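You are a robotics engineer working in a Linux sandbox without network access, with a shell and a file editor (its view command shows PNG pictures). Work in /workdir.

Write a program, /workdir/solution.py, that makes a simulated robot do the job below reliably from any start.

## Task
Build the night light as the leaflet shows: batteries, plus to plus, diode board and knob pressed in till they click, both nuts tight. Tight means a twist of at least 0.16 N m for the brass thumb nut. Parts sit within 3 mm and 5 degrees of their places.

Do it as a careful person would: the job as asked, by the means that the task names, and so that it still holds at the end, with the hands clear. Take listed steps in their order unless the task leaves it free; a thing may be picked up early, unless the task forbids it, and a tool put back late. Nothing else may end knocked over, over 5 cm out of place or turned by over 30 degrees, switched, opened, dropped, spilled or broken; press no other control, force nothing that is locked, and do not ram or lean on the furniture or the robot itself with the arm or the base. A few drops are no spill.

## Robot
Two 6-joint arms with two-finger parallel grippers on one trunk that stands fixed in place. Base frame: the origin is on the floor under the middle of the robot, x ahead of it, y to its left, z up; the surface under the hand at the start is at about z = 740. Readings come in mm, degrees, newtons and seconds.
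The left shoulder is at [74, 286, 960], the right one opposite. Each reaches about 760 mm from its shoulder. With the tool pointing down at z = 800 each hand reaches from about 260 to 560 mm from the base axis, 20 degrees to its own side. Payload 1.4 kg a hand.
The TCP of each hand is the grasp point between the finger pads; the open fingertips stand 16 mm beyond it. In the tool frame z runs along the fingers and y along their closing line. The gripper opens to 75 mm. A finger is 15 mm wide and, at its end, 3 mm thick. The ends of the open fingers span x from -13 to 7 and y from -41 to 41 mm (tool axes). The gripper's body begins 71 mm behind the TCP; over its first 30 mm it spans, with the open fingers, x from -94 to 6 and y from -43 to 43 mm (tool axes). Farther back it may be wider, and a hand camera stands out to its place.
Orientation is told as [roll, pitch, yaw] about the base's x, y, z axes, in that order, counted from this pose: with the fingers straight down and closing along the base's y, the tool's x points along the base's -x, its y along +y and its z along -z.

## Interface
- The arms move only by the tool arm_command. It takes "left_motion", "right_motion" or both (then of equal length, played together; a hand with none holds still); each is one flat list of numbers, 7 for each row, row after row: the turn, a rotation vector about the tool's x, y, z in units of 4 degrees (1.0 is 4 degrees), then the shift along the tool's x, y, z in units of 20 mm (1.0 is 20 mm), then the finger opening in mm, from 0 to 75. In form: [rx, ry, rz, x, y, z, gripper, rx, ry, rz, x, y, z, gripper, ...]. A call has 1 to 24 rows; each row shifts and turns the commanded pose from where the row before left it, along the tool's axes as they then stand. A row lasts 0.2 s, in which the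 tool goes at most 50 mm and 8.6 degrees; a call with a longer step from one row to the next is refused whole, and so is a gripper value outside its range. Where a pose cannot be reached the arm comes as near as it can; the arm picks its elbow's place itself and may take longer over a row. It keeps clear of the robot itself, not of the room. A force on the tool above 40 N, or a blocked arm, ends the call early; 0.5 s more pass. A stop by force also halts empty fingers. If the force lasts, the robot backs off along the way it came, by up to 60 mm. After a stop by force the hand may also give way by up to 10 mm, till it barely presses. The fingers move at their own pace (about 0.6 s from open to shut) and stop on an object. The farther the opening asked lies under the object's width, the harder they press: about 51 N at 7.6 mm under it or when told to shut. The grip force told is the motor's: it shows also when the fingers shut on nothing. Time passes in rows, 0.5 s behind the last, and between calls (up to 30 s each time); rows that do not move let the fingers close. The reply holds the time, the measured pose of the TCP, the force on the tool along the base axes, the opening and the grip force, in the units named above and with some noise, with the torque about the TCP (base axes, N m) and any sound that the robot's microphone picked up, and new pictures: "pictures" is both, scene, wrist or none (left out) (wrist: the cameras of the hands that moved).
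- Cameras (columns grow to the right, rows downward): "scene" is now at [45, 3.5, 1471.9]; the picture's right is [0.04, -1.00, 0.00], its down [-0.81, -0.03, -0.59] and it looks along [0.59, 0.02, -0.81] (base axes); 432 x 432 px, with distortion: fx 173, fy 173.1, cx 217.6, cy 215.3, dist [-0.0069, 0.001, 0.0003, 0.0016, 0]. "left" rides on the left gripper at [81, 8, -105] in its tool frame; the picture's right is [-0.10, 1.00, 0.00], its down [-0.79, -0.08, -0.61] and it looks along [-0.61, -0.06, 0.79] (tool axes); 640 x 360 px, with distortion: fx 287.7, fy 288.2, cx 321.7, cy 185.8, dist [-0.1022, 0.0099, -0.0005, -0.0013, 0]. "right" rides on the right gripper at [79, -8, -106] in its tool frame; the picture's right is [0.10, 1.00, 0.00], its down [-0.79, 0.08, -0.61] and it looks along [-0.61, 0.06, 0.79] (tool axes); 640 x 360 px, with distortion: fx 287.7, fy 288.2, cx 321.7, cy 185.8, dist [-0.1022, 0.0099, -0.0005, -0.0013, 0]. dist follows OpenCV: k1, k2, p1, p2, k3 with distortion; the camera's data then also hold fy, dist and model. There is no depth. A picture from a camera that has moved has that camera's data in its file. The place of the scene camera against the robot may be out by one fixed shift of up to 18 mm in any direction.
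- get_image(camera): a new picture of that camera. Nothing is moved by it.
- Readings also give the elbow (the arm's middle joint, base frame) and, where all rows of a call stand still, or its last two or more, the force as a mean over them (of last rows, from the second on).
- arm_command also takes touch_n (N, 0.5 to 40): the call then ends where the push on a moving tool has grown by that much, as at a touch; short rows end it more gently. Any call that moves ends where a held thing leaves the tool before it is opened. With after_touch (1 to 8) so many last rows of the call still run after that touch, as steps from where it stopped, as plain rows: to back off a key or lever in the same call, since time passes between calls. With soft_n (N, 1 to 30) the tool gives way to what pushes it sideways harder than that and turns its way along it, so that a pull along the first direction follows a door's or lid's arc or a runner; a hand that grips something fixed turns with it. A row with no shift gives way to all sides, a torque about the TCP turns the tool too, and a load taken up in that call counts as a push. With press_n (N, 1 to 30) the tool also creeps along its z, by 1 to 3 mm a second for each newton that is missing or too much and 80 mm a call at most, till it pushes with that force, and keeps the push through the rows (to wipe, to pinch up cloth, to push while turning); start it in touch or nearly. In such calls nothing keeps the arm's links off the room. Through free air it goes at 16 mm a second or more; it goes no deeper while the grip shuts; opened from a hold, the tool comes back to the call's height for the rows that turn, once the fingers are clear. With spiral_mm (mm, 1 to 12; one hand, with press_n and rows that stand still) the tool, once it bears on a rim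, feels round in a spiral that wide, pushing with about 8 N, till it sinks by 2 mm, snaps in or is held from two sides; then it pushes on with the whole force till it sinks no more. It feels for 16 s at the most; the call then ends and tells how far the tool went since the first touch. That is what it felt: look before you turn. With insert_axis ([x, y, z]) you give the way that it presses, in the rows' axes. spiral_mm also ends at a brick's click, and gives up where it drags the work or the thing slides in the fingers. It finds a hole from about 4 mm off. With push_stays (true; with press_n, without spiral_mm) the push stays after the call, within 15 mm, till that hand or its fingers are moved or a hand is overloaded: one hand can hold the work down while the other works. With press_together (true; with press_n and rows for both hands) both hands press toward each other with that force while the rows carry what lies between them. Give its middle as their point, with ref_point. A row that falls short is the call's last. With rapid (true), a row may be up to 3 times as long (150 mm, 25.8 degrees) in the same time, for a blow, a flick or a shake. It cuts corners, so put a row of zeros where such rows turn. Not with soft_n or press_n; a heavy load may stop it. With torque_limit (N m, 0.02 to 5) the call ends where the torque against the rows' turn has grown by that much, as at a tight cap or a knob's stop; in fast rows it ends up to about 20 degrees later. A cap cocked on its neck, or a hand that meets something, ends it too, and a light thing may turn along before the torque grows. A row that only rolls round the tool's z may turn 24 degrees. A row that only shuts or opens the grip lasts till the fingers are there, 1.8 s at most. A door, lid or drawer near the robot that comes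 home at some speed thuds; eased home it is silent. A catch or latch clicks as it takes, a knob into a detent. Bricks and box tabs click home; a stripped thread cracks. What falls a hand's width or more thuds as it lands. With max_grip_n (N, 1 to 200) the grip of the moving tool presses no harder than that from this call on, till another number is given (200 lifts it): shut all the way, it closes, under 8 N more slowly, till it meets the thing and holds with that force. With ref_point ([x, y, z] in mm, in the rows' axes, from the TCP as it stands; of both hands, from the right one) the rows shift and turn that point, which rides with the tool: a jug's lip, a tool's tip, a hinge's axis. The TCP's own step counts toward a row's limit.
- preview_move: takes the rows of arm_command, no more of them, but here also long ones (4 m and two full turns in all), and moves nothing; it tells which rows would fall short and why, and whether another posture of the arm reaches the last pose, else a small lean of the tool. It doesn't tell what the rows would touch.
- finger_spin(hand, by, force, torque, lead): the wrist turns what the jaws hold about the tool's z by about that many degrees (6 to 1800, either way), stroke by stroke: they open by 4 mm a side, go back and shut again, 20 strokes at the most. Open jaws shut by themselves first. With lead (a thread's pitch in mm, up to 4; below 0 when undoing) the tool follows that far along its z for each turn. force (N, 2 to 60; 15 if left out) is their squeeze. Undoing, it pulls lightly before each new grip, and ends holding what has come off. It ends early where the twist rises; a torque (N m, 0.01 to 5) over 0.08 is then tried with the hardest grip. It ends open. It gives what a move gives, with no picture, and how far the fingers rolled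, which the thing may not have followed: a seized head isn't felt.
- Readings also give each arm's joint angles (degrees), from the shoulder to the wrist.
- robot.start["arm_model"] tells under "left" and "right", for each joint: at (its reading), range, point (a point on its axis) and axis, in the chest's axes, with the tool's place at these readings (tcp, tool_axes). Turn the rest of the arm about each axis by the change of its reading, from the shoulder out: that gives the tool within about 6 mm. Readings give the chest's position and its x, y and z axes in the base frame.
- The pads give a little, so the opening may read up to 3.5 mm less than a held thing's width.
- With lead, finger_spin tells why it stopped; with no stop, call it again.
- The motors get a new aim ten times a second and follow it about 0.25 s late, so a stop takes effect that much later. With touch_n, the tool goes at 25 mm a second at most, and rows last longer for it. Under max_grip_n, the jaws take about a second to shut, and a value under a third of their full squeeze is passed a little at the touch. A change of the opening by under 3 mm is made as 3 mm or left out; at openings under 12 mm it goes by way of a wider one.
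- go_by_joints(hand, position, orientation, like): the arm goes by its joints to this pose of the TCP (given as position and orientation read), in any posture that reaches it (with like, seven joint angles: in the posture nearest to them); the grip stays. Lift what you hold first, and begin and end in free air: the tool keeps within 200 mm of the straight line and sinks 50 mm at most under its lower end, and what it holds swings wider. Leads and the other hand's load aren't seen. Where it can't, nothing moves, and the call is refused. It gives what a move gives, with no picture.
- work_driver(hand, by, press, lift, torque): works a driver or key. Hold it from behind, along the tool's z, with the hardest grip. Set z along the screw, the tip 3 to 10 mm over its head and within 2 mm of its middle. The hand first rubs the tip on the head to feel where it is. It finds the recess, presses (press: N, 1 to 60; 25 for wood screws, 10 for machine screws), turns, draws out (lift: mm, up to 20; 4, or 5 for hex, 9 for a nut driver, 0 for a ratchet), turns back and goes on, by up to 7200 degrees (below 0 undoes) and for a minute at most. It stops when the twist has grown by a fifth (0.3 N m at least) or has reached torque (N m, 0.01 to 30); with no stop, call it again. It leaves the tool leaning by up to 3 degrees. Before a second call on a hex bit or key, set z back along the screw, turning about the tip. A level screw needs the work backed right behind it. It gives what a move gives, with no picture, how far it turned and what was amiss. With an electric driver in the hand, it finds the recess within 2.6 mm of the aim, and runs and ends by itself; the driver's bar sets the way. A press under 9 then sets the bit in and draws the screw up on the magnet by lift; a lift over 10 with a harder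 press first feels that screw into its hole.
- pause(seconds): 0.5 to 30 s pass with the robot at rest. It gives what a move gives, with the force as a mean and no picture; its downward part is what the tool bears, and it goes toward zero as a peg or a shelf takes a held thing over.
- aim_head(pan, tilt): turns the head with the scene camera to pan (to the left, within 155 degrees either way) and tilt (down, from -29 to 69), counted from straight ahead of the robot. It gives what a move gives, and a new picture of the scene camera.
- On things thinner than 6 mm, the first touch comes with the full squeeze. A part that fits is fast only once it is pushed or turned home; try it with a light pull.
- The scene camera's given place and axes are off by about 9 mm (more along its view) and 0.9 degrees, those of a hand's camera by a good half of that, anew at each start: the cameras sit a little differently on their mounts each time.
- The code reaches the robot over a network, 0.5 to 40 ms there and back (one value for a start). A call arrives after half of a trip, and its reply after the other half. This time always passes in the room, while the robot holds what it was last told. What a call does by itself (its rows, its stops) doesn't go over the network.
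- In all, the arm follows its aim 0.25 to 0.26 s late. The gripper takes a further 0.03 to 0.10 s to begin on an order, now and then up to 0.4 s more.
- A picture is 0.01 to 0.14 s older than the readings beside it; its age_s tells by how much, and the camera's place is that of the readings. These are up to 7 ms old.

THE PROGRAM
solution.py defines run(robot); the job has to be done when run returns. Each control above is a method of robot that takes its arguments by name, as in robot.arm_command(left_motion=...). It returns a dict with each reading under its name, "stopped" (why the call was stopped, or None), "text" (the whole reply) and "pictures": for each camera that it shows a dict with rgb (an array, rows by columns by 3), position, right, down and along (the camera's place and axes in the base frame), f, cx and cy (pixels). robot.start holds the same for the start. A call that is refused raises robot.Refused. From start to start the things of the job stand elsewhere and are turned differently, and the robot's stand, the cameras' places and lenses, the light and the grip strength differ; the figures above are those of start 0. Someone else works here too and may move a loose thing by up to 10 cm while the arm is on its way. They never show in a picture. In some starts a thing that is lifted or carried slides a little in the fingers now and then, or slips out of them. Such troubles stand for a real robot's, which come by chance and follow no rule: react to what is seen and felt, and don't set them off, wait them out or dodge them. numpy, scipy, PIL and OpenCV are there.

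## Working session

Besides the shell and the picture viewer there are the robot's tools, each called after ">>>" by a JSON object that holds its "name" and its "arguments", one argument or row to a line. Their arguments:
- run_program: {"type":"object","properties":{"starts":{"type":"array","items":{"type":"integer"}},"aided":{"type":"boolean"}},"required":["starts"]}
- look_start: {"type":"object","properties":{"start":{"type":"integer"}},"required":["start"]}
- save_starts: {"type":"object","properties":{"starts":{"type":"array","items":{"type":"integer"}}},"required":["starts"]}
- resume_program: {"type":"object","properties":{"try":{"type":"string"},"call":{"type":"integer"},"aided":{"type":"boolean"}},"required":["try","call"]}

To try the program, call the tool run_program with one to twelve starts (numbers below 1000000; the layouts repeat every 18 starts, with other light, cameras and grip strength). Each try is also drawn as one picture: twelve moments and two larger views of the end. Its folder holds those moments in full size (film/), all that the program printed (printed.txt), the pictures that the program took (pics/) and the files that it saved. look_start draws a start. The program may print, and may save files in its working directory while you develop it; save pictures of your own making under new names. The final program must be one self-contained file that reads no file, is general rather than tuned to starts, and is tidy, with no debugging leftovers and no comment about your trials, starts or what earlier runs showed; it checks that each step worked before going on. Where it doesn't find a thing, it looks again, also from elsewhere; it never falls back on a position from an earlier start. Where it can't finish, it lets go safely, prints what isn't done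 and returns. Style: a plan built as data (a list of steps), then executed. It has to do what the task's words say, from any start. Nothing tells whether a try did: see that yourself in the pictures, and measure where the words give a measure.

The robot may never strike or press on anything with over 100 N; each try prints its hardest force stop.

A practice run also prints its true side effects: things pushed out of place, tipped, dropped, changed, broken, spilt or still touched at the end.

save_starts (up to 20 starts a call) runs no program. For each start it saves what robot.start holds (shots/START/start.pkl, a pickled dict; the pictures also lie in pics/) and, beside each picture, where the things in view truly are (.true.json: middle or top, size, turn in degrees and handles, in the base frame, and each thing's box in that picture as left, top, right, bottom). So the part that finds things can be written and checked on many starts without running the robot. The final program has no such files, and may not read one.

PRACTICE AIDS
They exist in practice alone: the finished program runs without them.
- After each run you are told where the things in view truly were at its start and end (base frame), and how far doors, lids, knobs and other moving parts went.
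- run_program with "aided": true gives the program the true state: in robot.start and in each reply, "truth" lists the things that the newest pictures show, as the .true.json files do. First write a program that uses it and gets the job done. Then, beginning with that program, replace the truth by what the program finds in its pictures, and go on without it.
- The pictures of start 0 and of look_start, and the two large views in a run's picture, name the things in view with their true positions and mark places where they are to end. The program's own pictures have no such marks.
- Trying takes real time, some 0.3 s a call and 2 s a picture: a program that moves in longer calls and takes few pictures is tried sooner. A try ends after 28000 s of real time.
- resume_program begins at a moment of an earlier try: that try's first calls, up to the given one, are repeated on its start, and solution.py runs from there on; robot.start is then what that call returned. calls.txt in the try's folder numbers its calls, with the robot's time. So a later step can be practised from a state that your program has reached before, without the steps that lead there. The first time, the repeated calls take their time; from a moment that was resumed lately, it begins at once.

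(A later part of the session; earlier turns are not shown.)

```bash
cd /workdir; cat src/m5_arm.py src/m6_planner.py
```

```text
# -------------------------------------------------------------------- arms

class Arm(ArmModel):
    """Drives one arm in joint space, making up for its calibration errors and its friction."""

    def __init__(self, robot, belief, side):
        super().__init__(belief, side, robot.start, robot.start["pictures"][side])
        self.robot, self.reply = robot, robot.start
        self.command, self.grip, self.load, self.taken = self.motors.copy(), 75.0, None, None
        self.droop = np.array([0.0, -0.3, 0.25, -0.2, 0.0, 0.0])
        self.friction = np.array([0.35, 1.3, 0.9, 1.1, 1.15, 0.95])
        self.kick = np.array([self.friction * 1.5] * 2)
        self.heard, self.parked, self.grasp, self.way_out = "", False, None, UP

    def anchor(self):
        """Sets the robot's commanded pose anew, since it creeps off the sum of the rows. For free air only."""
        with contextlib.suppress(self.robot.Refused):
            self.reply = self.robot.go_by_joints(hand=self.side, like=list(self.reply[self.side + "_joint angles"]),
                                                 **pose_reading(chain(self.sign, self.command)[0]))
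            self.take_reading(self.reply)

    def motors_for(self, joints):
        return joints - self.bias(joints - self.errors[self.OFFSET])

    def room(self, T, sink=10.0, elbow=0.0):
        """Degrees left to a joint limit, the stand or a least elbow angle, at tool poses of any leading shape."""
        motors = self.joints_for(T) - self.bias(self.motors)
        return np.fmin(joint_room(motors), np.fmin(stand_gap(self.sign, motors, sink) / 2, motors[..., 2] - elbow))

    def links(self, joints):
        """Points along the arm from its elbow to its fingers, for true joint angles."""
        tool, points, _ = self.chain(joints)
        return np.concatenate([np.linspace(a, b, 6) for a, b in itertools.pairwise([*points[2:5], tool[:3, 3]])])

    def play(self, commands, grip=None, picture=False, **options):
        """Sends joint commands as rows; one row each, unless the step is too long for one."""
        self.grip = self.grip if grip is None else float(np.clip(grip, 0, 75))
        rows, last, longest = [], self.command, 3 if options.get("rapid") else 1
        for command in np.clip(commands, JOINT_LOW - (5, 8, 12, 1.7, 5, 1.7), JOINT_HIGH + (5, 4, 5, 1.7, 5, 1.7)):
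            for count in itertools.count(1):
                poses = chain(self.sign, np.linspace(last, command, count + 1))[0]
                steps = np.array([to_twist(inverse(a) @ b) for a, b in zip(poses, poses[1:])])
                if (np.linalg.norm(steps.reshape(-1, 2, 3), axis=2) < np.array([48, 8.4]) * longest).all():
                    break
            rows += [[*(step[3:] / 4), *(step[:3] / 20), self.grip] for step in steps]
            last = command
        for first in range(0, len(rows), 24):
            motion = [float(v) for row in rows[first:first + 24] for v in row]
            shot = "wrist" if picture and first + 24 >= len(rows) else "none"
            self.reply = self.robot.arm_command(**{self.side + "_motion": motion}, pictures=shot, **options)
            self.heard += self.reply["text"]
            if self.reply["stopped"] or "out of reach" in self.reply["text"]:
                self.take_reading(self.reply)
                self.command = last = self.motors.copy()
                if self.reply["stopped"] or abs(np.array(rows)[:, :6]).max() > 1e-3:
                    raise Trouble(f"the {self.side} arm has stopped short: {self.reply['stopped'] or 'out of reach'}")
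        self.command = last
        self.take_reading(self.reply, self.command - self.droop)

    def follow(self, path, extra=0, learn=True, **options):
        """Follows true joint angles, leading each joint by its friction. Extra is added to the commands."""
        targets = np.array([self.motors_for(q) for q in path])
        commands, last, way = [], self.motors - self.BACKLASH * self.lag, np.zeros(6)
        run = np.zeros(6)
        for target in targets:
            step = target - last
            moving = abs(step) > 0.06
            run = np.where(moving, np.where(step * way > 0, run, 0) + abs(step), run)
            way, last = np.where(moving, np.sign(step), way), np.where(moving, target, last)
            held = np.where(way == 0, self.motors, target + self.BACKLASH * way)
            commands.append(held + self.droop + self.friction * way)
        if self.load and self.load.kind in STAGES:
            extra = np.array([self.bearing(q, self.chain(q)[0][:3, 3], (0, 0, BASE_WEIGHT)) for q in path])
        commands = np.array(commands) + extra
        self.play([*commands, commands[-1]], **options)
        if learn:
            miss = np.where(run > 0.4, np.clip(held - self.motors, -0.8, 0.8), 0)
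            self.droop += 0.5 * miss
            self.friction += 0.15 * miss * way

    def reaching(self, T):
        """True joint angles for tool poses that have to be within reach."""
        joints = self.joints_for(T)
        if joint_room(joints - self.bias(self.motors)).min() < -1.5:
            raise Trouble(f"the {self.side} arm does not reach that far")
        return joints

    def straight(self, goal, step=10.0):
        """True joint angles along a straight line of the tool."""
        start = self.pose
        twist = to_twist(inverse(start) @ goal)
        count = int(max(np.linalg.norm(twist[:3]), np.linalg.norm(twist[3:]) * 4) / step) + 1
        return self.reaching(np.array([start @ from_twist(twist * (k + 1) / count) for k in range(count)]))

    def glide(self, goal, step=10.0, **options):
        self.follow(self.straight(goal, step), **options)

    def back_out(self):
        """Draws the hand out of whatever it is in."""
        goals = [shifted(self.pose, self.way_out * distance) for distance in (50, 30, 15)]
        goals, self.way_out = [goal for goal in goals if self.room(goal) > 0], UP
        if self.pose[2, 3] < TABLE_Z + 170:
            self.follow(self.straight(goals[0], 7) if goals else [self.joints - (0, 3, 0, 0, 0, 0)], learn=False)

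    def resting(self):
        """The command under which the joints stay where they are without any strain."""
        return self.motors + self.droop

    def nudge(self, change, **options):
        """Moves joints by fractions of a degree with one short pulse, and learns how hard that has to be."""
        way = np.sign(change) * (abs(change) > 0.035)
        size, index = np.minimum(abs(change), 0.6), ((way > 0).astype(int), np.arange(6))
        rest, before = self.resting(), self.motors
        self.play([rest + way * (self.kick[index] + 1.8 * size), rest], rapid=True, **options)
        self.kick[index] += abs(way) * 1.3 * np.clip(size - way * (self.motors - before), -0.3, 0.25)
        self.kick = np.clip(self.kick, 0.7 * self.friction, 2.6 * self.friction)

    def correction(self, points, targets, joints):
        """The change of some joints that takes points of the tool to targets, and the miss that would be left."""
        _, origins, axes = self.chain(self.joints)
        J = RAD * np.cross(axes, points[:, None] - origins).transpose(0, 2, 1) * np.isin(np.arange(6), joints)
        rise = float(1 in joints)
        A = np.r_[J[:, :2].reshape(-1, 6), rise * J[:, 2].mean(0)[None]]
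        wanted = np.r_[(targets - points)[:, :2].ravel(), rise * (targets - points)[:, 2].mean()]
        change = np.linalg.solve(A.T @ A + np.diag([1e-3, 1e-3, 1e-3, 0.02, 0.02, 0.05]), A.T @ wanted)
        return change, np.linalg.norm(J[:, :2, 3:] @ change[3:], axis=1).max()

    def set_grip(self, opening, **options):
        self.play([self.command] * 2, grip=opening, **options)

    def shut(self, force):
        """Shuts the fingers with at most so much force, and waits for them."""
        self.play([self.resting()] * 2, grip=0, max_grip_n=force)
        for _ in range(4):
            before = self.opening
            self.set_grip(0)
            if abs(before - self.opening) < 0.5 and self.reply[self.side + "_grip_force"] > min(force / 2, 20):
                break

    def holds(self):
        """Whether the shut fingers stand as far apart as the last grasp should leave them."""
        return abs(self.opening - self.grasp.width + 1) < min(3 + abs(self.grasp.lean) / 5, self.opening + 1)

    def bearing(self, joints, point, force):
        """What to add to the joint commands for the tool to press with a force at a point."""
        _, origins, axes = self.chain(joints)
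        return (axes * np.cross(point - origins, force)).sum(1) / 1000 / STIFFNESS


# ---------------------------------------------------------------- planning

TIP = np.array([1.5, 0.0, 16.3])
RELAY_COST = 7.0
# How far the pane board is drawn when a pane stands beyond the reach of an upright hand.
DRAW = np.array([-40.0, 0.0, 0.0])
STEADY_ELBOW = 33.0
# How far each finger may stand off a part on the way in, and what a narrow gap costs.
GAPS = np.array([(8, 0), (5, 1), (3.2, 3)])


def wall_kind(front, corners):
    """The space in which the leaflet may stand: behind a front line, except round the corners of things."""
    steps = [(corners[abs(corners[:, 1] - y) < 130, 0].max(initial=front), (y - 50, y + 50)) for y in range(-700, 701, 100)]
    return Kind("leaflet", [], [box((x + back, 1100), ys, (0, top)) for x, ys in steps for back, top in ((25, 60), (60, 400))])


def hand_spheres(opening):
    """Centres and radii of spheres that cover the hand, in the tool's frame."""
    spheres = []
    for z, back, thick in ((14.8, -3, 3), (9, -8, 4.2), (1, -15, 5.5), (-10, -25, 7.5), (-22, -36, 11), (-36, -50, 17)):
        radius = thick / 2
        for x in np.linspace(7 - radius, back + radius * 0.4, int((7 - back) / (thick + 1)) + 2):
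            spheres += [(x, way * (opening / 2 + radius), z, radius) for way in (1, -1)]
    wide = max(50, opening / 2 + 28) - 17
    spheres += [(x, y, -66, 19) for x in (-82, -58, -34, -10) for y in np.linspace(-wide, wide, 5)]
    spheres += [(x, y, z, 8) for x in (-90, -1) for y in np.linspace(-42, 42, 7) for z in (-58, -76)]
    spheres += [(-44, 0, z, 32) for z in (-100, -130)] + [(-44, 0, -180, 52), (80, 0, -107, 28), (30, 0, -118, 14)]
    return np.array(spheres)


def load_spheres(solids, in_tool, pitch=12):
    """Spheres that cover the boxes of a held part, in the tool's frame."""
    spheres = []
    for low, high in solids:
        radius = min(high - low) / 2
        ticks = [np.linspace(a + radius, b - radius, int((b - a - 2 * radius) / pitch + 0.99) + 1) for a, b in zip(low, high)]
        spheres += [(*moved(in_tool, p), radius) for p in itertools.product(*ticks)]
    return np.array(spheres)


def clearance(tools, spheres, things, table=True):
    """For each tool pose, the least gap between the spheres and the things or the table."""
    tools = np.reshape(tools, (-1, 4, 4))
    centres = spheres[:, :3] @ tools[:, :3, :3].transpose(0, 2, 1) + tools[:, None, :3, 3]
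    gaps = centres[..., 2] - TABLE_Z if table else np.full(centres.shape[:2], 99.0)
    for thing in things:
        if thing.known:
            local = moved(inverse(thing.pose), centres)
            solids = thing.kind.solids
            near = np.maximum(thing.kind.low - local, local - thing.kind.high).max(-1) < spheres[:, 3] + 30
            outside = np.maximum(solids[:, 0] - local[near][:, None], local[near][:, None] - solids[:, 1])
            gap = np.linalg.norm(np.maximum(outside, 0), axis=-1) + np.minimum(outside.max(-1), 0)
            gaps[near] = np.minimum(gaps[near], gap.min(-1, initial=99))
    return np.minimum((gaps - spheres[:, 3]).min(1), 30)


def between(start, goal, step=1.0):
    """Joint angles from one posture to another, about 30 mm or 7 degrees times step apart."""
    count = int((abs(goal - start) / (3.5, 4, 5, 6, 7, 7.5)).max() / step) + 1
    return np.linspace(start, goal, count + 1)[1:]


def raised(sign, joints, height, back=0):
    """A posture with the tool so much higher and farther back; it is drawn back more and tipped outward if need be."""
    tool = chain(sign, joints)[0]
    outward = unit((tool[:3, 3] - shoulder(sign)) * (1, 1, 0))
    for effort in range(12):
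        T = shifted(tool, (0, 0, height) - outward * (back + 8 * effort))
        T[:3, :3] = pose(turn=np.cross(outward, (0, 0, 2.5 * effort)))[:3, :3] @ T[:3, :3]
        q = joints_for(sign, T)
        if joint_room(q) > 4:
            return q
    return joints


def lifts(sign, joints):
    """Postures over a posture, each with about its distance: raised, drawn back, or swung up about the shoulder."""
    ways = ((30, 0), (70, 0), (120, 0), (180, 0), (120, 70), (160, 130))
    swung = [(9 * angle, joints - (0, angle, 0, 0, 0, 0)) for angle in (7, 13, 20)]
    return ([(0, joints)] + [(sum(way), raised(sign, joints, *way)) for way in ways]
            + [(height, q) for height, q in swung if q[1] > JOINT_LOW[1]])


def route(arm, goal, things):
    """A path of true joint angles to the goal that keeps the hand and its load clear."""
    spheres = hand_spheres(max(arm.opening, arm.grip))
    if arm.load:
        spheres = np.r_[spheres, load_spheres(arm.load.kind.solids, arm.load.local)]
        things = [thing for thing in things if arm.load not in (thing, thing.holder)]
    start = arm.joints
    ends = arm.chain(np.array([start, goal]))[0]
    end_gaps = clearance(ends, spheres, things)

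    def spare(a, b):
        """By how much a leg exceeds the gap wanted, which grows with the distance from both ends."""
        path = between(a, b, 0.5)
        tools = arm.chain(path)[0]
        wanted = np.minimum(end_gaps - 2 + 0.2 * np.linalg.norm(tools[:, None, :3, 3] - ends[:, :3, 3], axis=2), 25).min(1)
        gaps, stand = clearance(tools, spheres, things), stand_gap(arm.sign, path - arm.bias(arm.motors), 8)
        return min((gaps - wanted).min(), 7 * (gaps - np.minimum(wanted, 0)).min(), 5 * stand.min())
    ups, downs = ([(height, q, spare(end, q)) for height, q in lifts(arm.sign, end)] for end in (start, goal))
    best, corners = -15, None
    for (_, a, leaving), (_, b, arriving) in sorted(itertools.product(ups, downs), key=lambda pair: pair[0][0] + pair[1][0]):
        if best < min(leaving, arriving, 0) and (least := min(leaving, arriving, spare(a, b))) > best:
            best, corners = least, [start, a, b, goal]
    if not corners:
        raise Trouble(f"there is no free way for the {arm.side} arm")
    legs = [(a, b) for a, b in itertools.pairwise(corners) if abs(a - b).max() > 0.01] or [(start, goal)]
    return np.concatenate([between(a, b, 0.8 if arm.load else 1.0) for a, b in legs])


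class Grasp:
    """A pose of the tool in a part's frame, with the part's width between the pads.

    The part is drawn out upward, or along the fingers if slanted. Only exact grasps serve to seat it.
    """

    def __init__(self, tip, yaw, tilt, width, cost=0.0, lean=0.0, exact=True, slanted=False):
        lifted = np.add(tip, (0, 0, 5.4 * abs(np.sin(tilt * RAD))))
        self.square = at(*lifted, yaw) @ DOWN @ ry(tilt) @ pose(-TIP)
        self.tool = at(*lifted, yaw) @ rx(lean) @ DOWN @ ry(tilt) @ pose(-TIP)
        self.away = -self.tool[:3, 2] if slanted else UP
        self.width, self.exact, self.lean = width, exact, lean
        self.cost = cost + abs(tilt) / 12 + (tilt / 30) ** 2 + abs(lean) / 2

    def bearing(self, point):
        """The angle from the fingers' direction at which the hand's camera sees a point of the part."""
        x, _, z = moved(inverse(self.tool), point) - (80, 0, -105)
        return np.arctan2(-x, z) / RAD


@functools.cache
def grasps_for(kind, fine=False):
    """The ways in which a kind of part may be taken; for round parts in tight corners there are finer steps."""
    sides, tilts = (0, 180), (0, -10, 10, -20, 20, -30, 30, -40, 40)
    if kind in STAGES:
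        return [Grasp((x, 0, SLATE_TOP + 1), yaw, tilt, 58, abs(x) / 10) for x in (0, -15, 15) for yaw in sides for tilt in tilts]
    if kind in LAYERS:
        grasps = [Grasp((x, 0, 2), yaw, tilt, 58, abs(x) / 40)
                  for x in (0, -40, 40, -55, 55, -70, 70, -85, 85, -100, 100) for yaw in sides for tilt in tilts]
        for grasp in grasps:
            bearing = min((grasp.bearing((x, 0, LAYER)) for x in (-POST_X, POST_X)), key=lambda angle: abs(angle - 28))
            grasp.exact = 9 < bearing < 51 and abs(grasp.tool[0, 3]) < 95
            grasp.cost += 2.5 * (bearing > 35)
            if kind is TOP:
                # The plate hides the base, but for the end that the camera sees beyond it.
                grasp.cost += 0.4 * max(11 - min(grasp.bearing((x, 0, -45)) for x in (-125, 125)), 0)
        grasps += [Grasp((x, 0, 2), yaw, tilt, 58, 2 + abs(x) / 20, lean, exact=False)
                   for x in (0, -50, 50) for yaw in sides for tilt in tilts[:5] for lean in (-9, 9)]
        if kind is not TOP:
            grasps += [Grasp((x, y, 2), yaw, tilt, 25, 4 + abs(y) / 10, exact=False, slanted=True)
                       for x in (-104.5, 104.5) for y in (0, -12, 12) for yaw in (-90, 90) for tilt in tilts + (-50, 50)]
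        return grasps
    if kind is DIODE:
        return [Grasp((x, 0, 2.5), yaw, tilt, 42, abs(x) / 10, exact=abs(x) < 20)
                for x in (0, -12, 12, -35, 35) for yaw in sides for tilt in tilts]
    if kind is BATTERY:
        return ([Grasp((x, 0, -3.5), yaw, tilt, 14, abs(x) / 20, exact=abs(x) < 18)
                 for x in (0, -13, 13, -20, 20) for yaw in sides for tilt in tilts]
                + [Grasp((0, 0, -4), yaw, tilt, 50, 1, exact=False) for yaw in (-90, 90) for tilt in tilts])
    if kind in (NUT, KNOB):
        height, width, steepest = (4, 23.5, 0) if kind is NUT else (2.5, 20, 20)
        ways = (range(0, 360, 6), range(-42, 43, 3), (0, -9, 9, -18, 18)) if fine else (range(0, 360, 15), tilts, (0,))
        return [Grasp((0, 0, height + abs(lean) / 4), yaw, tilt, width, 0, lean, abs(tilt) <= steepest and not lean, abs(tilt) > 15)
                for yaw, tilt, lean in itertools.product(*ways)]
    grasps = [Grasp((x, 0, 0.72 * kind.high[2] - 3), yaw, tilt, 4, abs(x) / 10) for x in (0, -8, 8) for yaw in sides for tilt in tilts]
    for grasp in grasps:
        grasp.cost += 0.5 * max(10 - min(grasp.bearing((x, 0, 18)) for x in (-46, 46)), 0)
    return grasps + [Grasp((0, 0, kind.high[2] - 15), yaw, tilt, 4, lean=lean, exact=False)
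                     for yaw in sides for tilt in tilts[:5] for lean in (-5, 5, -9, 9, -13, 13, -18, 18)]


def approach(grasps, distance, placing=False):
    """For each grasp, the tool's pose in the part's frame at a distance along its way in."""
    tools = np.array([grasp.square if placing else grasp.tool for grasp in grasps])
    return shifted(tools, distance * np.array([grasp.away for grasp in grasps]))


def reach_costs(arm, poses, grasps, placing, lift=28, seating=False):
    """For each pose of a part and each grasp, the cost of being near the arm's limits; infinite beyond them."""
    low, high = (np.reshape(poses, (-1, 1, 4, 4)) @ approach(grasps, distance, placing) for distance in (0, lift))
    room = np.minimum(arm.room(low, 50, STEADY_ELBOW) if seating else arm.room(low, 20 if placing else 10), arm.room(high))
    return np.where(room > 3, 0.3 * np.maximum(14 - room, 0), np.inf)


def nut_tool(place, yaws, height=0.0):
    """Tool poses that hold a nut at a height over its place, for places and yaws of any leading shape."""
    return place @ hinge((0, 0, height + 4.5), 2, np.asarray(yaws, float)) @ DOWN @ pose(-TIP)


def sweeps(arm, places, things=()):
    """For each place of a nut, the yaw from which the arm can turn it on, and by how many degrees."""
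    yaws = np.arange(0, 360, 10)
    tools = nut_tool(places[:, None], yaws)
    free = arm.room(tools, 25, STEADY_ELBOW - 3) > 8
    if things:
        free &= clearance(tools, hand_spheres(44), things).reshape(free.shape) > 3
    run, runs = np.zeros(len(places)), []
    for column in np.tile(free, 2).T:
        run = (run + 1) * column
        runs.append(run)
    return np.argmax(runs, 0) * 10.0, np.clip(np.max(runs, 0) - 1, 0, 22) * 10


def finger_room(part_pose, grasps, placing, gap, things, distances):
    """For each grasp, how far the hand stays from things at some distances along its way in, with a gap at each pad."""
    tools = part_pose @ np.stack([approach(grasps, distance, placing) for distance in distances], 1)
    openings, spare = np.minimum([grasp.width + 2 * gap for grasp in grasps], 75), np.zeros(len(grasps))
    for opening in set(openings):
        spare[openings == opening] = clearance(tools[openings == opening], hand_spheres(opening), things).reshape(-1, len(distances)).min(1)
    return spare


def crowding(part_pose, grasps, placing, gap, things):
    """For each grasp, the cost of the open hand being near things on its way in; infinite if it hits them."""
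    spare = finger_room(part_pose, grasps, placing, gap, things, (2.5, 14, 28))
    return np.where(spare < -3, np.inf, np.maximum(3 - spare, 0) + 6 * np.maximum(0.5 - spare, 0))


class Move:
    """One carry: who takes a part how, how wide the fingers open for it, and where it goes."""

    def __init__(self, arm, grasp, gap, goal, cost, final=True):
        self.arm, self.grasp, self.gap, self.goal, self.cost, self.final = arm, grasp, gap, goal, cost, final

    def likeness(self, grasp):
        """A cost for taking the part in much the same way again."""
        return 4.0 * np.exp(-(to_twist(inverse(self.grasp.tool) @ grasp.tool) ** 2).sum() / 25 ** 2)


class Planner:
    """Finds the carry that takes a part to one of its goals, or to a spot from which it can get there."""

    def __init__(self, arms, part, things, failures=()):
        self.arms, self.part = arms, part
        self.others = [thing for thing in things if thing is not part]
        self.around, self.failures = things if part.kind in STAGES else self.others, failures
        self.rate(grasps_for(part.kind))
        if part.kind.spins == 2 and self.taking.min() > 6:
            self.rate(grasps_for(part.kind, fine=True))
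            self.rate(grasps_for(part.kind) + [self.grasps[g] for g in self.taking.min(0).argsort()[:40]])

    def rate(self, grasps):
        """Works out the costs by arm and grasp of taking the part, and how wide the fingers open for each grasp."""
        part, self.grasps = self.part, grasps
        self.own, self.gaps = np.array([grasp.cost for grasp in grasps]), np.zeros(len(grasps))
        self.taking = np.array([reach_costs(arm, part.pose, grasps, False)[0] for arm in self.arms]) + self.own
        usable = np.flatnonzero(np.isfinite(self.taking).any(0))
        for chunk in np.array_split(usable, len(usable) // 500 + 1) if len(usable) else []:
            some = [grasps[g] for g in chunk]
            costs = [crowding(part.pose, some, False, gap, self.around) + extra for gap, extra in GAPS]
            shutting = np.clip(0.8 - finger_room(part.pose, some, False, 1, self.around, (0,)), 0, 1.5)
            self.taking[:, chunk] += np.min(costs, 0) + 6 * shutting
            self.gaps[chunk] = GAPS[np.argmin(costs, 0), 0]
        for failure in self.failures:
            self.taking[self.arms.index(failure.arm), usable] += [failure.likeness(grasps[g]) for g in usable]

    def reach(self, poses, lift=28, exact=False):
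        """Costs by arm, pose and grasp of holding the part there."""
        usable = np.flatnonzero([grasp.exact or not exact for grasp in self.grasps])
        costs = np.full((len(self.arms), len(poses), len(self.grasps)), np.inf)
        for arm, table in zip(self.arms, costs):
            table[:, usable] = reach_costs(arm, poses, [self.grasps[g] for g in usable], True, lift, exact)
        return costs

    def estimate(self, goals, lift=28):
        """For each goal, roughly the cost of getting the part there, be it in one carry or in two."""
        costs = self.reach(goals, lift, True) + self.turning(goals)
        later = min(self.taking.min(), 30)
        if self.part.kind in PANES:
            later = np.array([reach_costs(arm, shifted(self.part.pose, DRAW), self.grasps, False)[0] for arm in self.arms])
        return (costs + np.minimum(self.taking, self.own + RELAY_COST + later)[:, None]).min((0, 2))

    def turning(self, goals):
        """Costs by arm and goal of the strokes that a nut needs there."""
        if self.part.kind is not NUT:
            return 0
        spans = np.array([sweeps(arm, goals)[1] for arm in self.arms])[..., None]
        return np.where(spans >= 90, 1200 / np.maximum(spans, 1) - 5, np.inf)

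    def placing(self, goals, lift):
        """Costs by arm, goal and grasp, with the clearance at the goals."""
        costs = self.reach(goals, lift, True) + self.turning(goals)
        for n, goal in enumerate(goals):
            usable = np.flatnonzero(np.isfinite(costs[:, n]).any(0))
            if len(usable):
                costs[:, n, usable] += crowding(goal, [self.grasps[g] for g in usable], True, 2, self.others)
        return costs

    def move(self, costs, goals, final):
        a, n, g = np.unravel_index(costs.argmin(), costs.shape)
        return Move(self.arms[a], self.grasps[g], self.gaps[g], goals[n], costs[a, n, g], final)

    def plan(self, goals, lift, spots):
        """Spots is called for the poses in which the part could be laid down on the way."""
        placing = self.placing(goals, lift)
        best = self.move(self.taking[:, None] + placing, goals, True)
        if self.part.kind in PANES:
            if not np.isfinite(best.cost):
                best = self.move(self.taking[:, None], shifted(self.part.pose, DRAW)[None], False)
        elif best.cost > RELAY_COST:
            spots = spots()
            reach = self.reach(spots)
            first = self.taking[:, None] + reach
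            second = np.minimum((reach + self.own + placing.min(1)[:, None]).min((0, 2)), 60)
            rest = second + np.linalg.norm(spots[:, :3, 3] - (self.part.position + goals[0][:3, 3]) / 2, axis=1) / 200 + RELAY_COST
            for n in (first.min((0, 2)) + rest).argsort()[:200]:
                if not first[:, n].min() + rest[n] < best.cost:
                    break
                costs, cheapest = np.full_like(first[:, :1], np.inf), first[:, n].min(0).argsort()[:8]
                costs[:, 0, cheapest] = first[:, n, cheapest] + crowding(spots[n], [self.grasps[g] for g in cheapest], True, 5, self.others)
                best = min(best, self.move(costs + rest[n], spots[n:n + 1], False), key=lambda move: move.cost)
        if not np.isfinite(best.cost):
            raise Trouble(f"no arm can take the {self.part.name} to its place")
        return best
```

```bash
cd /workdir; cat src/m7_search.py src/z_debug.py
```

```text
# --------------------------------------------------------------- searching

SEARCH_X, SEARCH_Y, CELL, TILE = np.arange(0, 900, 2.0), np.arange(-840, 840, 2.0), 2.0, 60
PANE_SLOTS = [at(x, y, 6) for x in (-66, 62) for y in (20, 95)]
IN_SLOT = np.array([0.5, 0.5, 0.3, 0.4, 0.4, 0.3])
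BOARDS = [PANE_BOARD, FRAME_BOARD]
FLAT_KINDS = STAGES + BOARDS
MISTAKEN_TURNS = {**dict.fromkeys(STAGES, (0, 180)), PANE_BOARD: (0, 90, 180, 270), FRAME_BOARD: (0, 90)}


def edge_maps(view, height, colours, pool):
    """For each colour and each of 16 outward directions, how well the top view shows such an edge."""
    grid = np.stack(np.meshgrid(SEARCH_X, SEARCH_Y, [height], indexing="ij"), -1)[:, :, 0]
    eye, pixels = view.source.camera[:3, 3], view.pixels(grid)
    seen = (sample(view.free, pixels) > 0) & view.shows(pixels) & (np.linalg.norm(grid - eye, axis=2) < 1.7 * (eye[2] - height))
    top, maps = sample(view.smooth, pixels), []
    for colour in colours:
        slopes = [cv2.Sobel(top @ colour.astype(np.float32), cv2.CV_32F, dx, 1 - dx, scale=1 / 8) for dx in (0, 1)]
        for angle in np.arange(16) * np.pi / 8:
            c, s = np.float32(np.cos(angle)), np.float32(np.sin(angle))
            fall = np.maximum(-c * slopes[0] - s * slopes[1] - abs(c * slopes[1] - s * slopes[0]), 0)
            fall = cv2.dilate(fall / (fall + 5) * seen, np.ones((2 * pool + 1,) * 2))
            maps.append(np.where(seen, fall, np.float32(0.25))[::pool, ::pool])
    return np.array(maps), seen[::pool, ::pool]


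def sightings(view, kind, level):
    """Scores and poses at which a kind of thing, lying flat on a level, matches the picture."""
    size = np.linalg.norm(kind.high[:2])
    pool = 1 + (size > 80) + (size > 150)
    cell, height, eye = CELL * pool, level + min(kind.high[2] - kind.low[2], 16) / 2, view.source.camera[:3, 3]
    colours = np.unique(np.concatenate([kind.edges(np.array([x, 0, 300])) for x in (-300, 300)])[:, 9:], axis=0)
    maps, seen = edge_maps(view, height, colours, pool)
    pad = int(size / cell) + 12
    maps, found = np.pad(maps, ((0, 0), (pad, pad + TILE), (pad, pad + TILE)), constant_values=0.25), []
    near = cv2.dilate(seen.astype(np.uint8), np.ones((pad // 2,) * 2))
    for i, j in itertools.product(range(int(160 / cell), int(760 / cell), TILE), range(0, seen.shape[1], TILE)):
        if not near[i:i + TILE, j:j + TILE].any():
            continue
        corner = np.array([SEARCH_X[0] + i * cell, SEARCH_Y[0] + j * cell])
        middle, yaws, scores = corner + TILE * cell / 2, range(0, 1 if kind.spins == 2 else 360, 4 if size > 40 else 10), []
        for yaw in yaws:
            T = at(*middle, level - kind.low[2], yaw)
            edges = kind.edges(moved(inverse(T), eye))
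            edges = edges[np.linspace(0, len(edges) - 1, 70).astype(int)]
            points, outward = moved(T, edges[:, :3]), edges[:, 6:9] @ T[:3, :3].T
            points = eye + (points - eye) * ((height - eye[2]) / (points[:, 2:] - eye[2]))
            cells = ((points[:, :2] - middle) / cell).round().astype(int).clip(-pad, pad) + (pad + i, pad + j)
            layers = 16 * (edges[:, 9:] @ colours.T).argmax(1) + np.round(np.arctan2(outward[:, 1], outward[:, 0]) * 8 / np.pi) % 16
            scores.append(sum(maps[k, a:a + TILE, b:b + TILE] for k, (a, b) in zip(layers.astype(int), cells)) / len(edges))
        best, turns = np.max(scores, 0), np.argmax(scores, 0)
        for a, b in np.argwhere((best == cv2.dilate(best, np.ones((11, 11)))) & (best > 0.36)):
            found.append((best[a, b], at(*(corner + cell * np.array([a, b])), level - kind.low[2], yaws[turns[a, b]])))
    return [(score, T) for score, T in found if kind.spins != 2 or brassy(view, T) == (kind is NUT)]


def brassy(view, T):
    """Whether a round part at T has the colour of brass."""
    colours = sample(view.smooth, view.pixels(moved(T, flat_edges(circle(6.5), 9, DARK)[None, :, :3])))
    return np.median(colours @ (0.4, 0, -1)) > 10


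def underside(kind):
    """Points of a kind of thing on which it may rest."""
    if kind.spins == 2:
        points = circle(kind.high[0])[0]
    else:
        spans = [[np.linspace(a, b, int((b - a) / 3) + 2) for a, b in zip(low[:2], high[:2])]
                 for low, high in kind.solids if low[2] == kind.low[2]]
        points = np.array([p for span in spans for p in itertools.product(*span)])
    return np.c_[points * (1, 0.1 if kind.spins == 0 else 1), np.full(len(points), kind.low[2])]


def heights(points, things):
    """The height of the table, or of the things on it, under points."""
    out = np.full(len(points), TABLE_Z)
    for thing in things:
        if thing.known:
            local = moved(inverse(thing.pose), points)[:, None, :2]
            solids = thing.kind.solids
            inside = ((local > solids[:, 0, :2]) & (local < solids[:, 1, :2])).all(2)
            out = np.maximum(out, np.where(inside, solids[:, 1, 2] + thing.position[2], 0).max(1))
    return out


def rests(kind, T, supports):
    """The poses in which a thing may have come to rest at about T, each with its errors."""
    middle, points = (kind.low + kind.high) / 2, underside(kind)
    centre = moved(T, middle)
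    flat = at(*centre[:2], heights(centre[None], [] if kind in FLAT_KINDS else supports)[0] - kind.low[2], yaw_of(T))
    if kind in FLAT_KINDS:
        return [(flat, (5, 5, 0.1, 0.05, 0.05, 3))]
    floor, planes, found = heights(moved(flat, points), supports), [], []
    if kind not in LAYERS:
        planes, found = [np.array([0, 0, flat[2, 3] + kind.low[2]])], [(flat, (4, 4, 0.3, 0.2, 0.2, 3))]
    for lean in ((0, 0), (3, 0), (-3, 0), (0, 3), (0, -3)):
        plane = linprog((*lean, 1), -np.c_[points[:, :2], np.ones(len(points))], -floor,
                        bounds=[(-0.8, 0.8), (0, 0) if kind.spins == 0 else (-0.8, 0.8), (None, None)]).x
        if all(abs((plane - other) * (1, 1, 0.03)).max() > 0.05 for other in planes):
            planes.append(plane)
    for slope_x, slope_y, height in planes:
        rest = flat @ ry(-np.arctan(slope_x) / RAD) @ rx(np.arctan(slope_y) / RAD)
        rest[:3, 3] = np.r_[centre[:2] - rest[:2, :3] @ middle, height - kind.low[2]]
        loose = min(0.2 + tilt_of(rest) / 8, 1)
        found.append((rest, (4, 4, 0.3 + 1.5 * loose, 0.2 + 4 * loose, 0.2 + 4 * loose, 3)))
    return found


class Search:
    """Finds things in a series of pictures."""

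    def __init__(self, belief, things):
        self.belief, self.things, self.shots, self.matches = belief, things, [], {}
        self.board = next(thing for thing in things if thing.kind is PANE_BOARD)

    def add(self, view):
        self.shots.append((view, view.source.reply, view.source.lag))

    def find_all(self, wanted, arms):
        """Looks for several things, and leaves the arms' models at their present readings."""
        lags = [arm.lag for arm in arms]
        for thing in wanted:
            thing.forget()
        for thing in wanted:
            self.find(thing)
        for arm, lag in zip(arms, lags):
            arm.take_reading(arm.reply)
            arm.lag = lag

    def recall(self, index):
        """Puts the arm's model back to where a picture was taken."""
        view, reply, lag = self.shots[index]
        view.source.take_reading(reply)
        view.source.lag = lag
        return view

    def guesses(self, kind):
        """The best matches, grouped by their places, each with the picture that it comes from."""
        level = TABLE_Z + (0 if kind in FLAT_KINDS else 11 if kind in LAYERS else 4)
        for index in range(len(self.shots)):
            if (kind, index) not in self.matches:
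                self.matches[kind, index] = [(score, T, index) for score, T in sightings(self.recall(index), kind, level)]
        matches = [match for index in range(len(self.shots)) for match in self.matches[kind, index]]
        known = [thing for thing in self.things if thing.known and thing.holder is None]
        boards = [thing for thing in known if thing.kind in BOARDS]
        taken = [thing for thing in known if kind in FLAT_KINDS or thing not in boards and thing.kind not in PANES]
        rear, groups = max([board.position[0] + 220 for board in boards], default=np.inf), []
        for match in sorted(matches, key=lambda match: -match[0])[:300]:
            place = match[1][:3, 3]
            near = [group for group in groups if np.linalg.norm(group[0][1][:3, 3] - place) < 8 + np.linalg.norm(kind.high[:2]) / 8]
            if near:
                near[0].append(match)
            elif place[0] < rear and heights(place[None], taken)[0] == TABLE_Z:
                groups.append([match])
        return sorted(groups, key=lambda group: -group[0][0] - 0.2 * sum(max(match[0] - 0.5, 0) for match in group))

    def suppose(self, thing, T, sigma, first=None, sighted=None):
        """Puts a thing at T, or where it was sighted in one picture, and follows it through the pictures.

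        Gives the number of edge samples that match, and the number of those that do not.
        """
        thing.put(T, sigma, self.board if thing.kind in PANES else None)
        if first is not None:
            view = self.recall(first)
            thing.loosen((40, 40, 0, 0, 0, 8) if thing.kind in FLAT_KINDS else (20, 20, 3, 6, 6, 8))
            relative = inverse(view.source.camera) @ sighted
            sight = np.r_[inverse(relative)[:3, 3] / 6, np.zeros(6)]
            near = 2 + np.linalg.norm(thing.kind.high[:2]) / 50
            doubt = np.diag(np.r_[near, near, near, 90, 90, 4, 99, 99, 99] ** 2) + np.outer(sight, sight)
            view.accept(thing, Fit(relative, view.source.lens.copy(), np.linalg.inv(doubt), np.zeros(9), 0, 0, 0))
        tally, shown = np.zeros(2), [self.recall(index).prominence(thing) for index in range(len(self.shots))]
        for count, index in enumerate(sorted(np.flatnonzero(shown), key=lambda index: (index != first, -shown[index]))):
            view = self.recall(index)
            found = view.fit(thing)
            if found and found.surprise < 5 and found.share > 0.5:
                view.accept(thing, found)
                tally += found.count, found.count / found.share - found.count
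            elif found:
                tally[1] += found.count / max(found.share, 0.1)
            if count > 1 and tally[1] > 2 * tally[0]:
                break
        return tally

    def weigh(self, thing, options):
        """For each option of suppose: the tally, the option and the pose that it leads to."""
        outcomes = []
        for option in options:
            with self.belief.supposing():
                outcomes.append((self.suppose(thing, *option), option, thing.pose))
            note(f"      try {to_twist(option[0])} -> {to_twist(outcomes[-1][2])} {outcomes[-1][0]}")  # dbg
        return outcomes

    def candidates(self, thing):
        """Outcomes for ever more of the places where a thing may be."""
        kind, boards = thing.kind, [other for other in self.things if other.kind in BOARDS]
        if kind in PANES:
            taken = [other.position for other in self.things if other.known and other.kind in PANES]
            places = [self.board.pose @ slot for slot in PANE_SLOTS if self.board.known]
            yield self.weigh(thing, [(T, IN_SLOT) for T in places if all(np.linalg.norm(T[:3, 3] - p) > 20 for p in taken)])
            return
        groups, turns = self.guesses(kind), MISTAKEN_TURNS.get(kind, (0,))
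        for place, rank in sorted(itertools.product(range(5), range(3)), key=lambda pair: pair[0] + 1.5 * pair[1]):
            for _, T, index in groups[place][rank:rank + 1] if place < len(groups) else []:
                sighted = self.weigh(thing, [(*rest, index, T @ rz(turn)) for turn in turns for rest in rests(kind, T @ rz(turn), boards)[:2]])
                tally, _, T = max(sighted, key=merit)
                if tally[0] > tally[1]:
                    rested = self.weigh(thing, [rest for turn in turns for rest in rests(kind, T @ rz(turn), boards)])
                    uneven = np.ptp(heights(moved(T, underside(kind) * 1.3), boards)) > 0
                    yield rested + [(tally * (0.95, 1), *rest) for tally, *rest in sighted if uneven]

    def find(self, thing):
        """Looks for a thing in all pictures; it is known afterwards if it is there."""
        best = np.zeros(2), None, None
        for outcomes in self.candidates(thing):
            best = max([best, *outcomes], key=merit)
            if best[0][0] > 3.5 * best[0][1] + 60:
                break
        if best[0][0] > 1.8 * best[0][1] + 15:
            self.suppose(thing, *best[1])
        note(f"  found {thing.name} {thing.known} {to_twist(thing.pose)} {best[0]}")  # dbg
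        self.tally = best[0]  # dbg


def merit(outcome):
    return outcome[0] @ (1, -1)


# ---- development only
import pickle as _pickle, traceback as _tb, re as _re, sys as _sys
np.set_printoptions(precision=2, suppress=True, linewidth=200)
CALLS = [0]
_notes = open('notes.txt', 'w')
def note(*a): print(*a, file=_notes, flush=True)
_FULL = {'base': 'night light base', 'white frame': 'white acrylic frame', 'top plate': 'slotted top plate', 'knob': 'dimmer knob', 'battery': 'blue battery', 'nut': 'brass thumb nut', 'orange pane': 'orange acrylic pane', 'green pane': 'green acrylic pane', 'blue pane': 'blue acrylic pane'}
def truth(b, a, part):
    if not b.robot.truth: return ''
    if not a.reply.get('pictures'): a.play([a.command], picture=True)
    T = b.robot.truth
    c = [t for t in T if t['name'] == _FULL.get(part.name, part.name)]; B = b.robot.true_base
    if not c or B is None: return ''
    t = min(c, key=lambda t: np.linalg.norm(np.array(t['centre']) - part.position))
    return f"TRUE {moved(inverse(at(*B['centre'][:2], 743, B['yaw'])), t['centre'])} yaw {wrapped(t['yaw'] - B['yaw'])} tilt {t['tilt']} base {B['centre']} {B['yaw']}"
def sounds(a): return [l for l in a.reply['text'].split('\n') if not _re.match(r'(left|right|time|chest|head)', l)]
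SNAPS = {}
def snapshot(b, left):
    who = [None, *b.arms, *b.things]; ix = lambda x: [i for i, w in enumerate(who) if w is x][0]
    arms = [{k: (ix(v) if k == 'load' else v and dict(vars(v)) if k == 'grasp' else {a: c for a, c in v.items() if a != 'pictures'} if k == 'reply' else v) for k, v in vars(a).items() if k not in ('robot', 'belief')} for a in b.arms]
    SNAPS[b.robot.n] = _pickle.dumps(dict(P=b.belief.P, arms=arms, left=left, table=b.table, fitted=[ix(t) for t in b.fitted], homes={ix(t): T for t, T in getattr(b, 'homes', {}).items()},
        stage=STAGES.index(b.base.kind), things=[(ix(t.holder), t.local, t.known) for t in b.things]))
def restore(robot, start, blob):
    S = _pickle.loads(blob); own, robot.start = robot.start, start; b = Bench(robot); robot.start = own; who = [None, *b.arms, *b.things]
    b.belief.P[:] = S['P']; b.table = S['table']; b.fitted = {who[i] for i in S['fitted']}; b.homes = {who[i]: T for i, T in S['homes'].items()}; b.base.kind = STAGES[S['stage']]
    for a, d in zip(b.arms, S['arms']):
        vars(a).update(d); a.load = who[d['load']]
        if d['grasp']: a.grasp = Grasp.__new__(Grasp); vars(a.grasp).update(d['grasp'])
    for t, (h, T, k) in zip(b.things, S['things']): t.holder, t.local, t.known = who[h], T, k
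    for t in b.all_of(*PANES):
        if t.holder is None and t.known: t.put(t.pose, IN_SLOT, b.board)
    if b.table: b.measure_table()
    return b, S['left']
def unpack(r): return dict(r, pictures={k: dict(p, rgb=cv2.imdecode(np.frombuffer(p['rgb'], np.uint8), 1)) for k, p in r['pictures'].items()})
class Recorder:
    def __init__(s, robot):
        s._r, s.start, s.Refused, s.log, s.truth, s.n, s.first, s.true_base = robot, robot.start, robot.Refused, [], [], 0, 0, None
        s._note('start', {}, robot.start)
    def _note(s, name, kw, r):
        c = {k: v for k, v in r.items() if k != 'pictures'}
        c['pictures'] = {k: dict(p, rgb=cv2.imencode('.png', p['rgb'], [cv2.IMWRITE_PNG_COMPRESSION, 1])[1].tobytes()) for k, p in (r.get('pictures') or {}).items()}
        s.log.append((name, kw, c)); s.n = CALLS[0] = len(s.log) - 1
        if r.get('truth'):
            s.truth = r['truth']; s.true_base = ([t for t in s.truth if t['name'] == 'night light base'] or [s.true_base])[0]
    def __getattr__(s, name):
        def call(**kw):
            try: r = getattr(s._r, name)(**kw)
            except s.Refused as e:
                s.log.append((name, kw, str(e))); s.n += 1; raise
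            s._note(name, kw, r); return r
        return call
import time as _time
_run = run
RESUME, START = None, [None]
def resumed(rec):
    path, call, count = RESUME
    START[0], snaps = _pickle.load(open(path, 'rb'))
    bench, left = restore(rec, unpack(START[0]), snaps[call]); steps = list(PLAN)[-left:]
    while steps and count and execute(bench, steps): steps.pop(0); count -= 1
    snapshot(bench, len(steps))
    if count: withdraw(bench)
def run(robot):
    rec = Recorder(robot)
    try: resumed(rec) if RESUME else _run(rec)
    except Exception: note(_tb.format_exc()); print('EXC', _tb.format_exc()[-300:])
    finally: note('cpu', _time.process_time()); _pickle.dump(rec.log, open('log.pkl', 'wb')); _pickle.dump((START[0] or rec.log[0][2], SNAPS), open('snaps.pkl', 'wb'))
```

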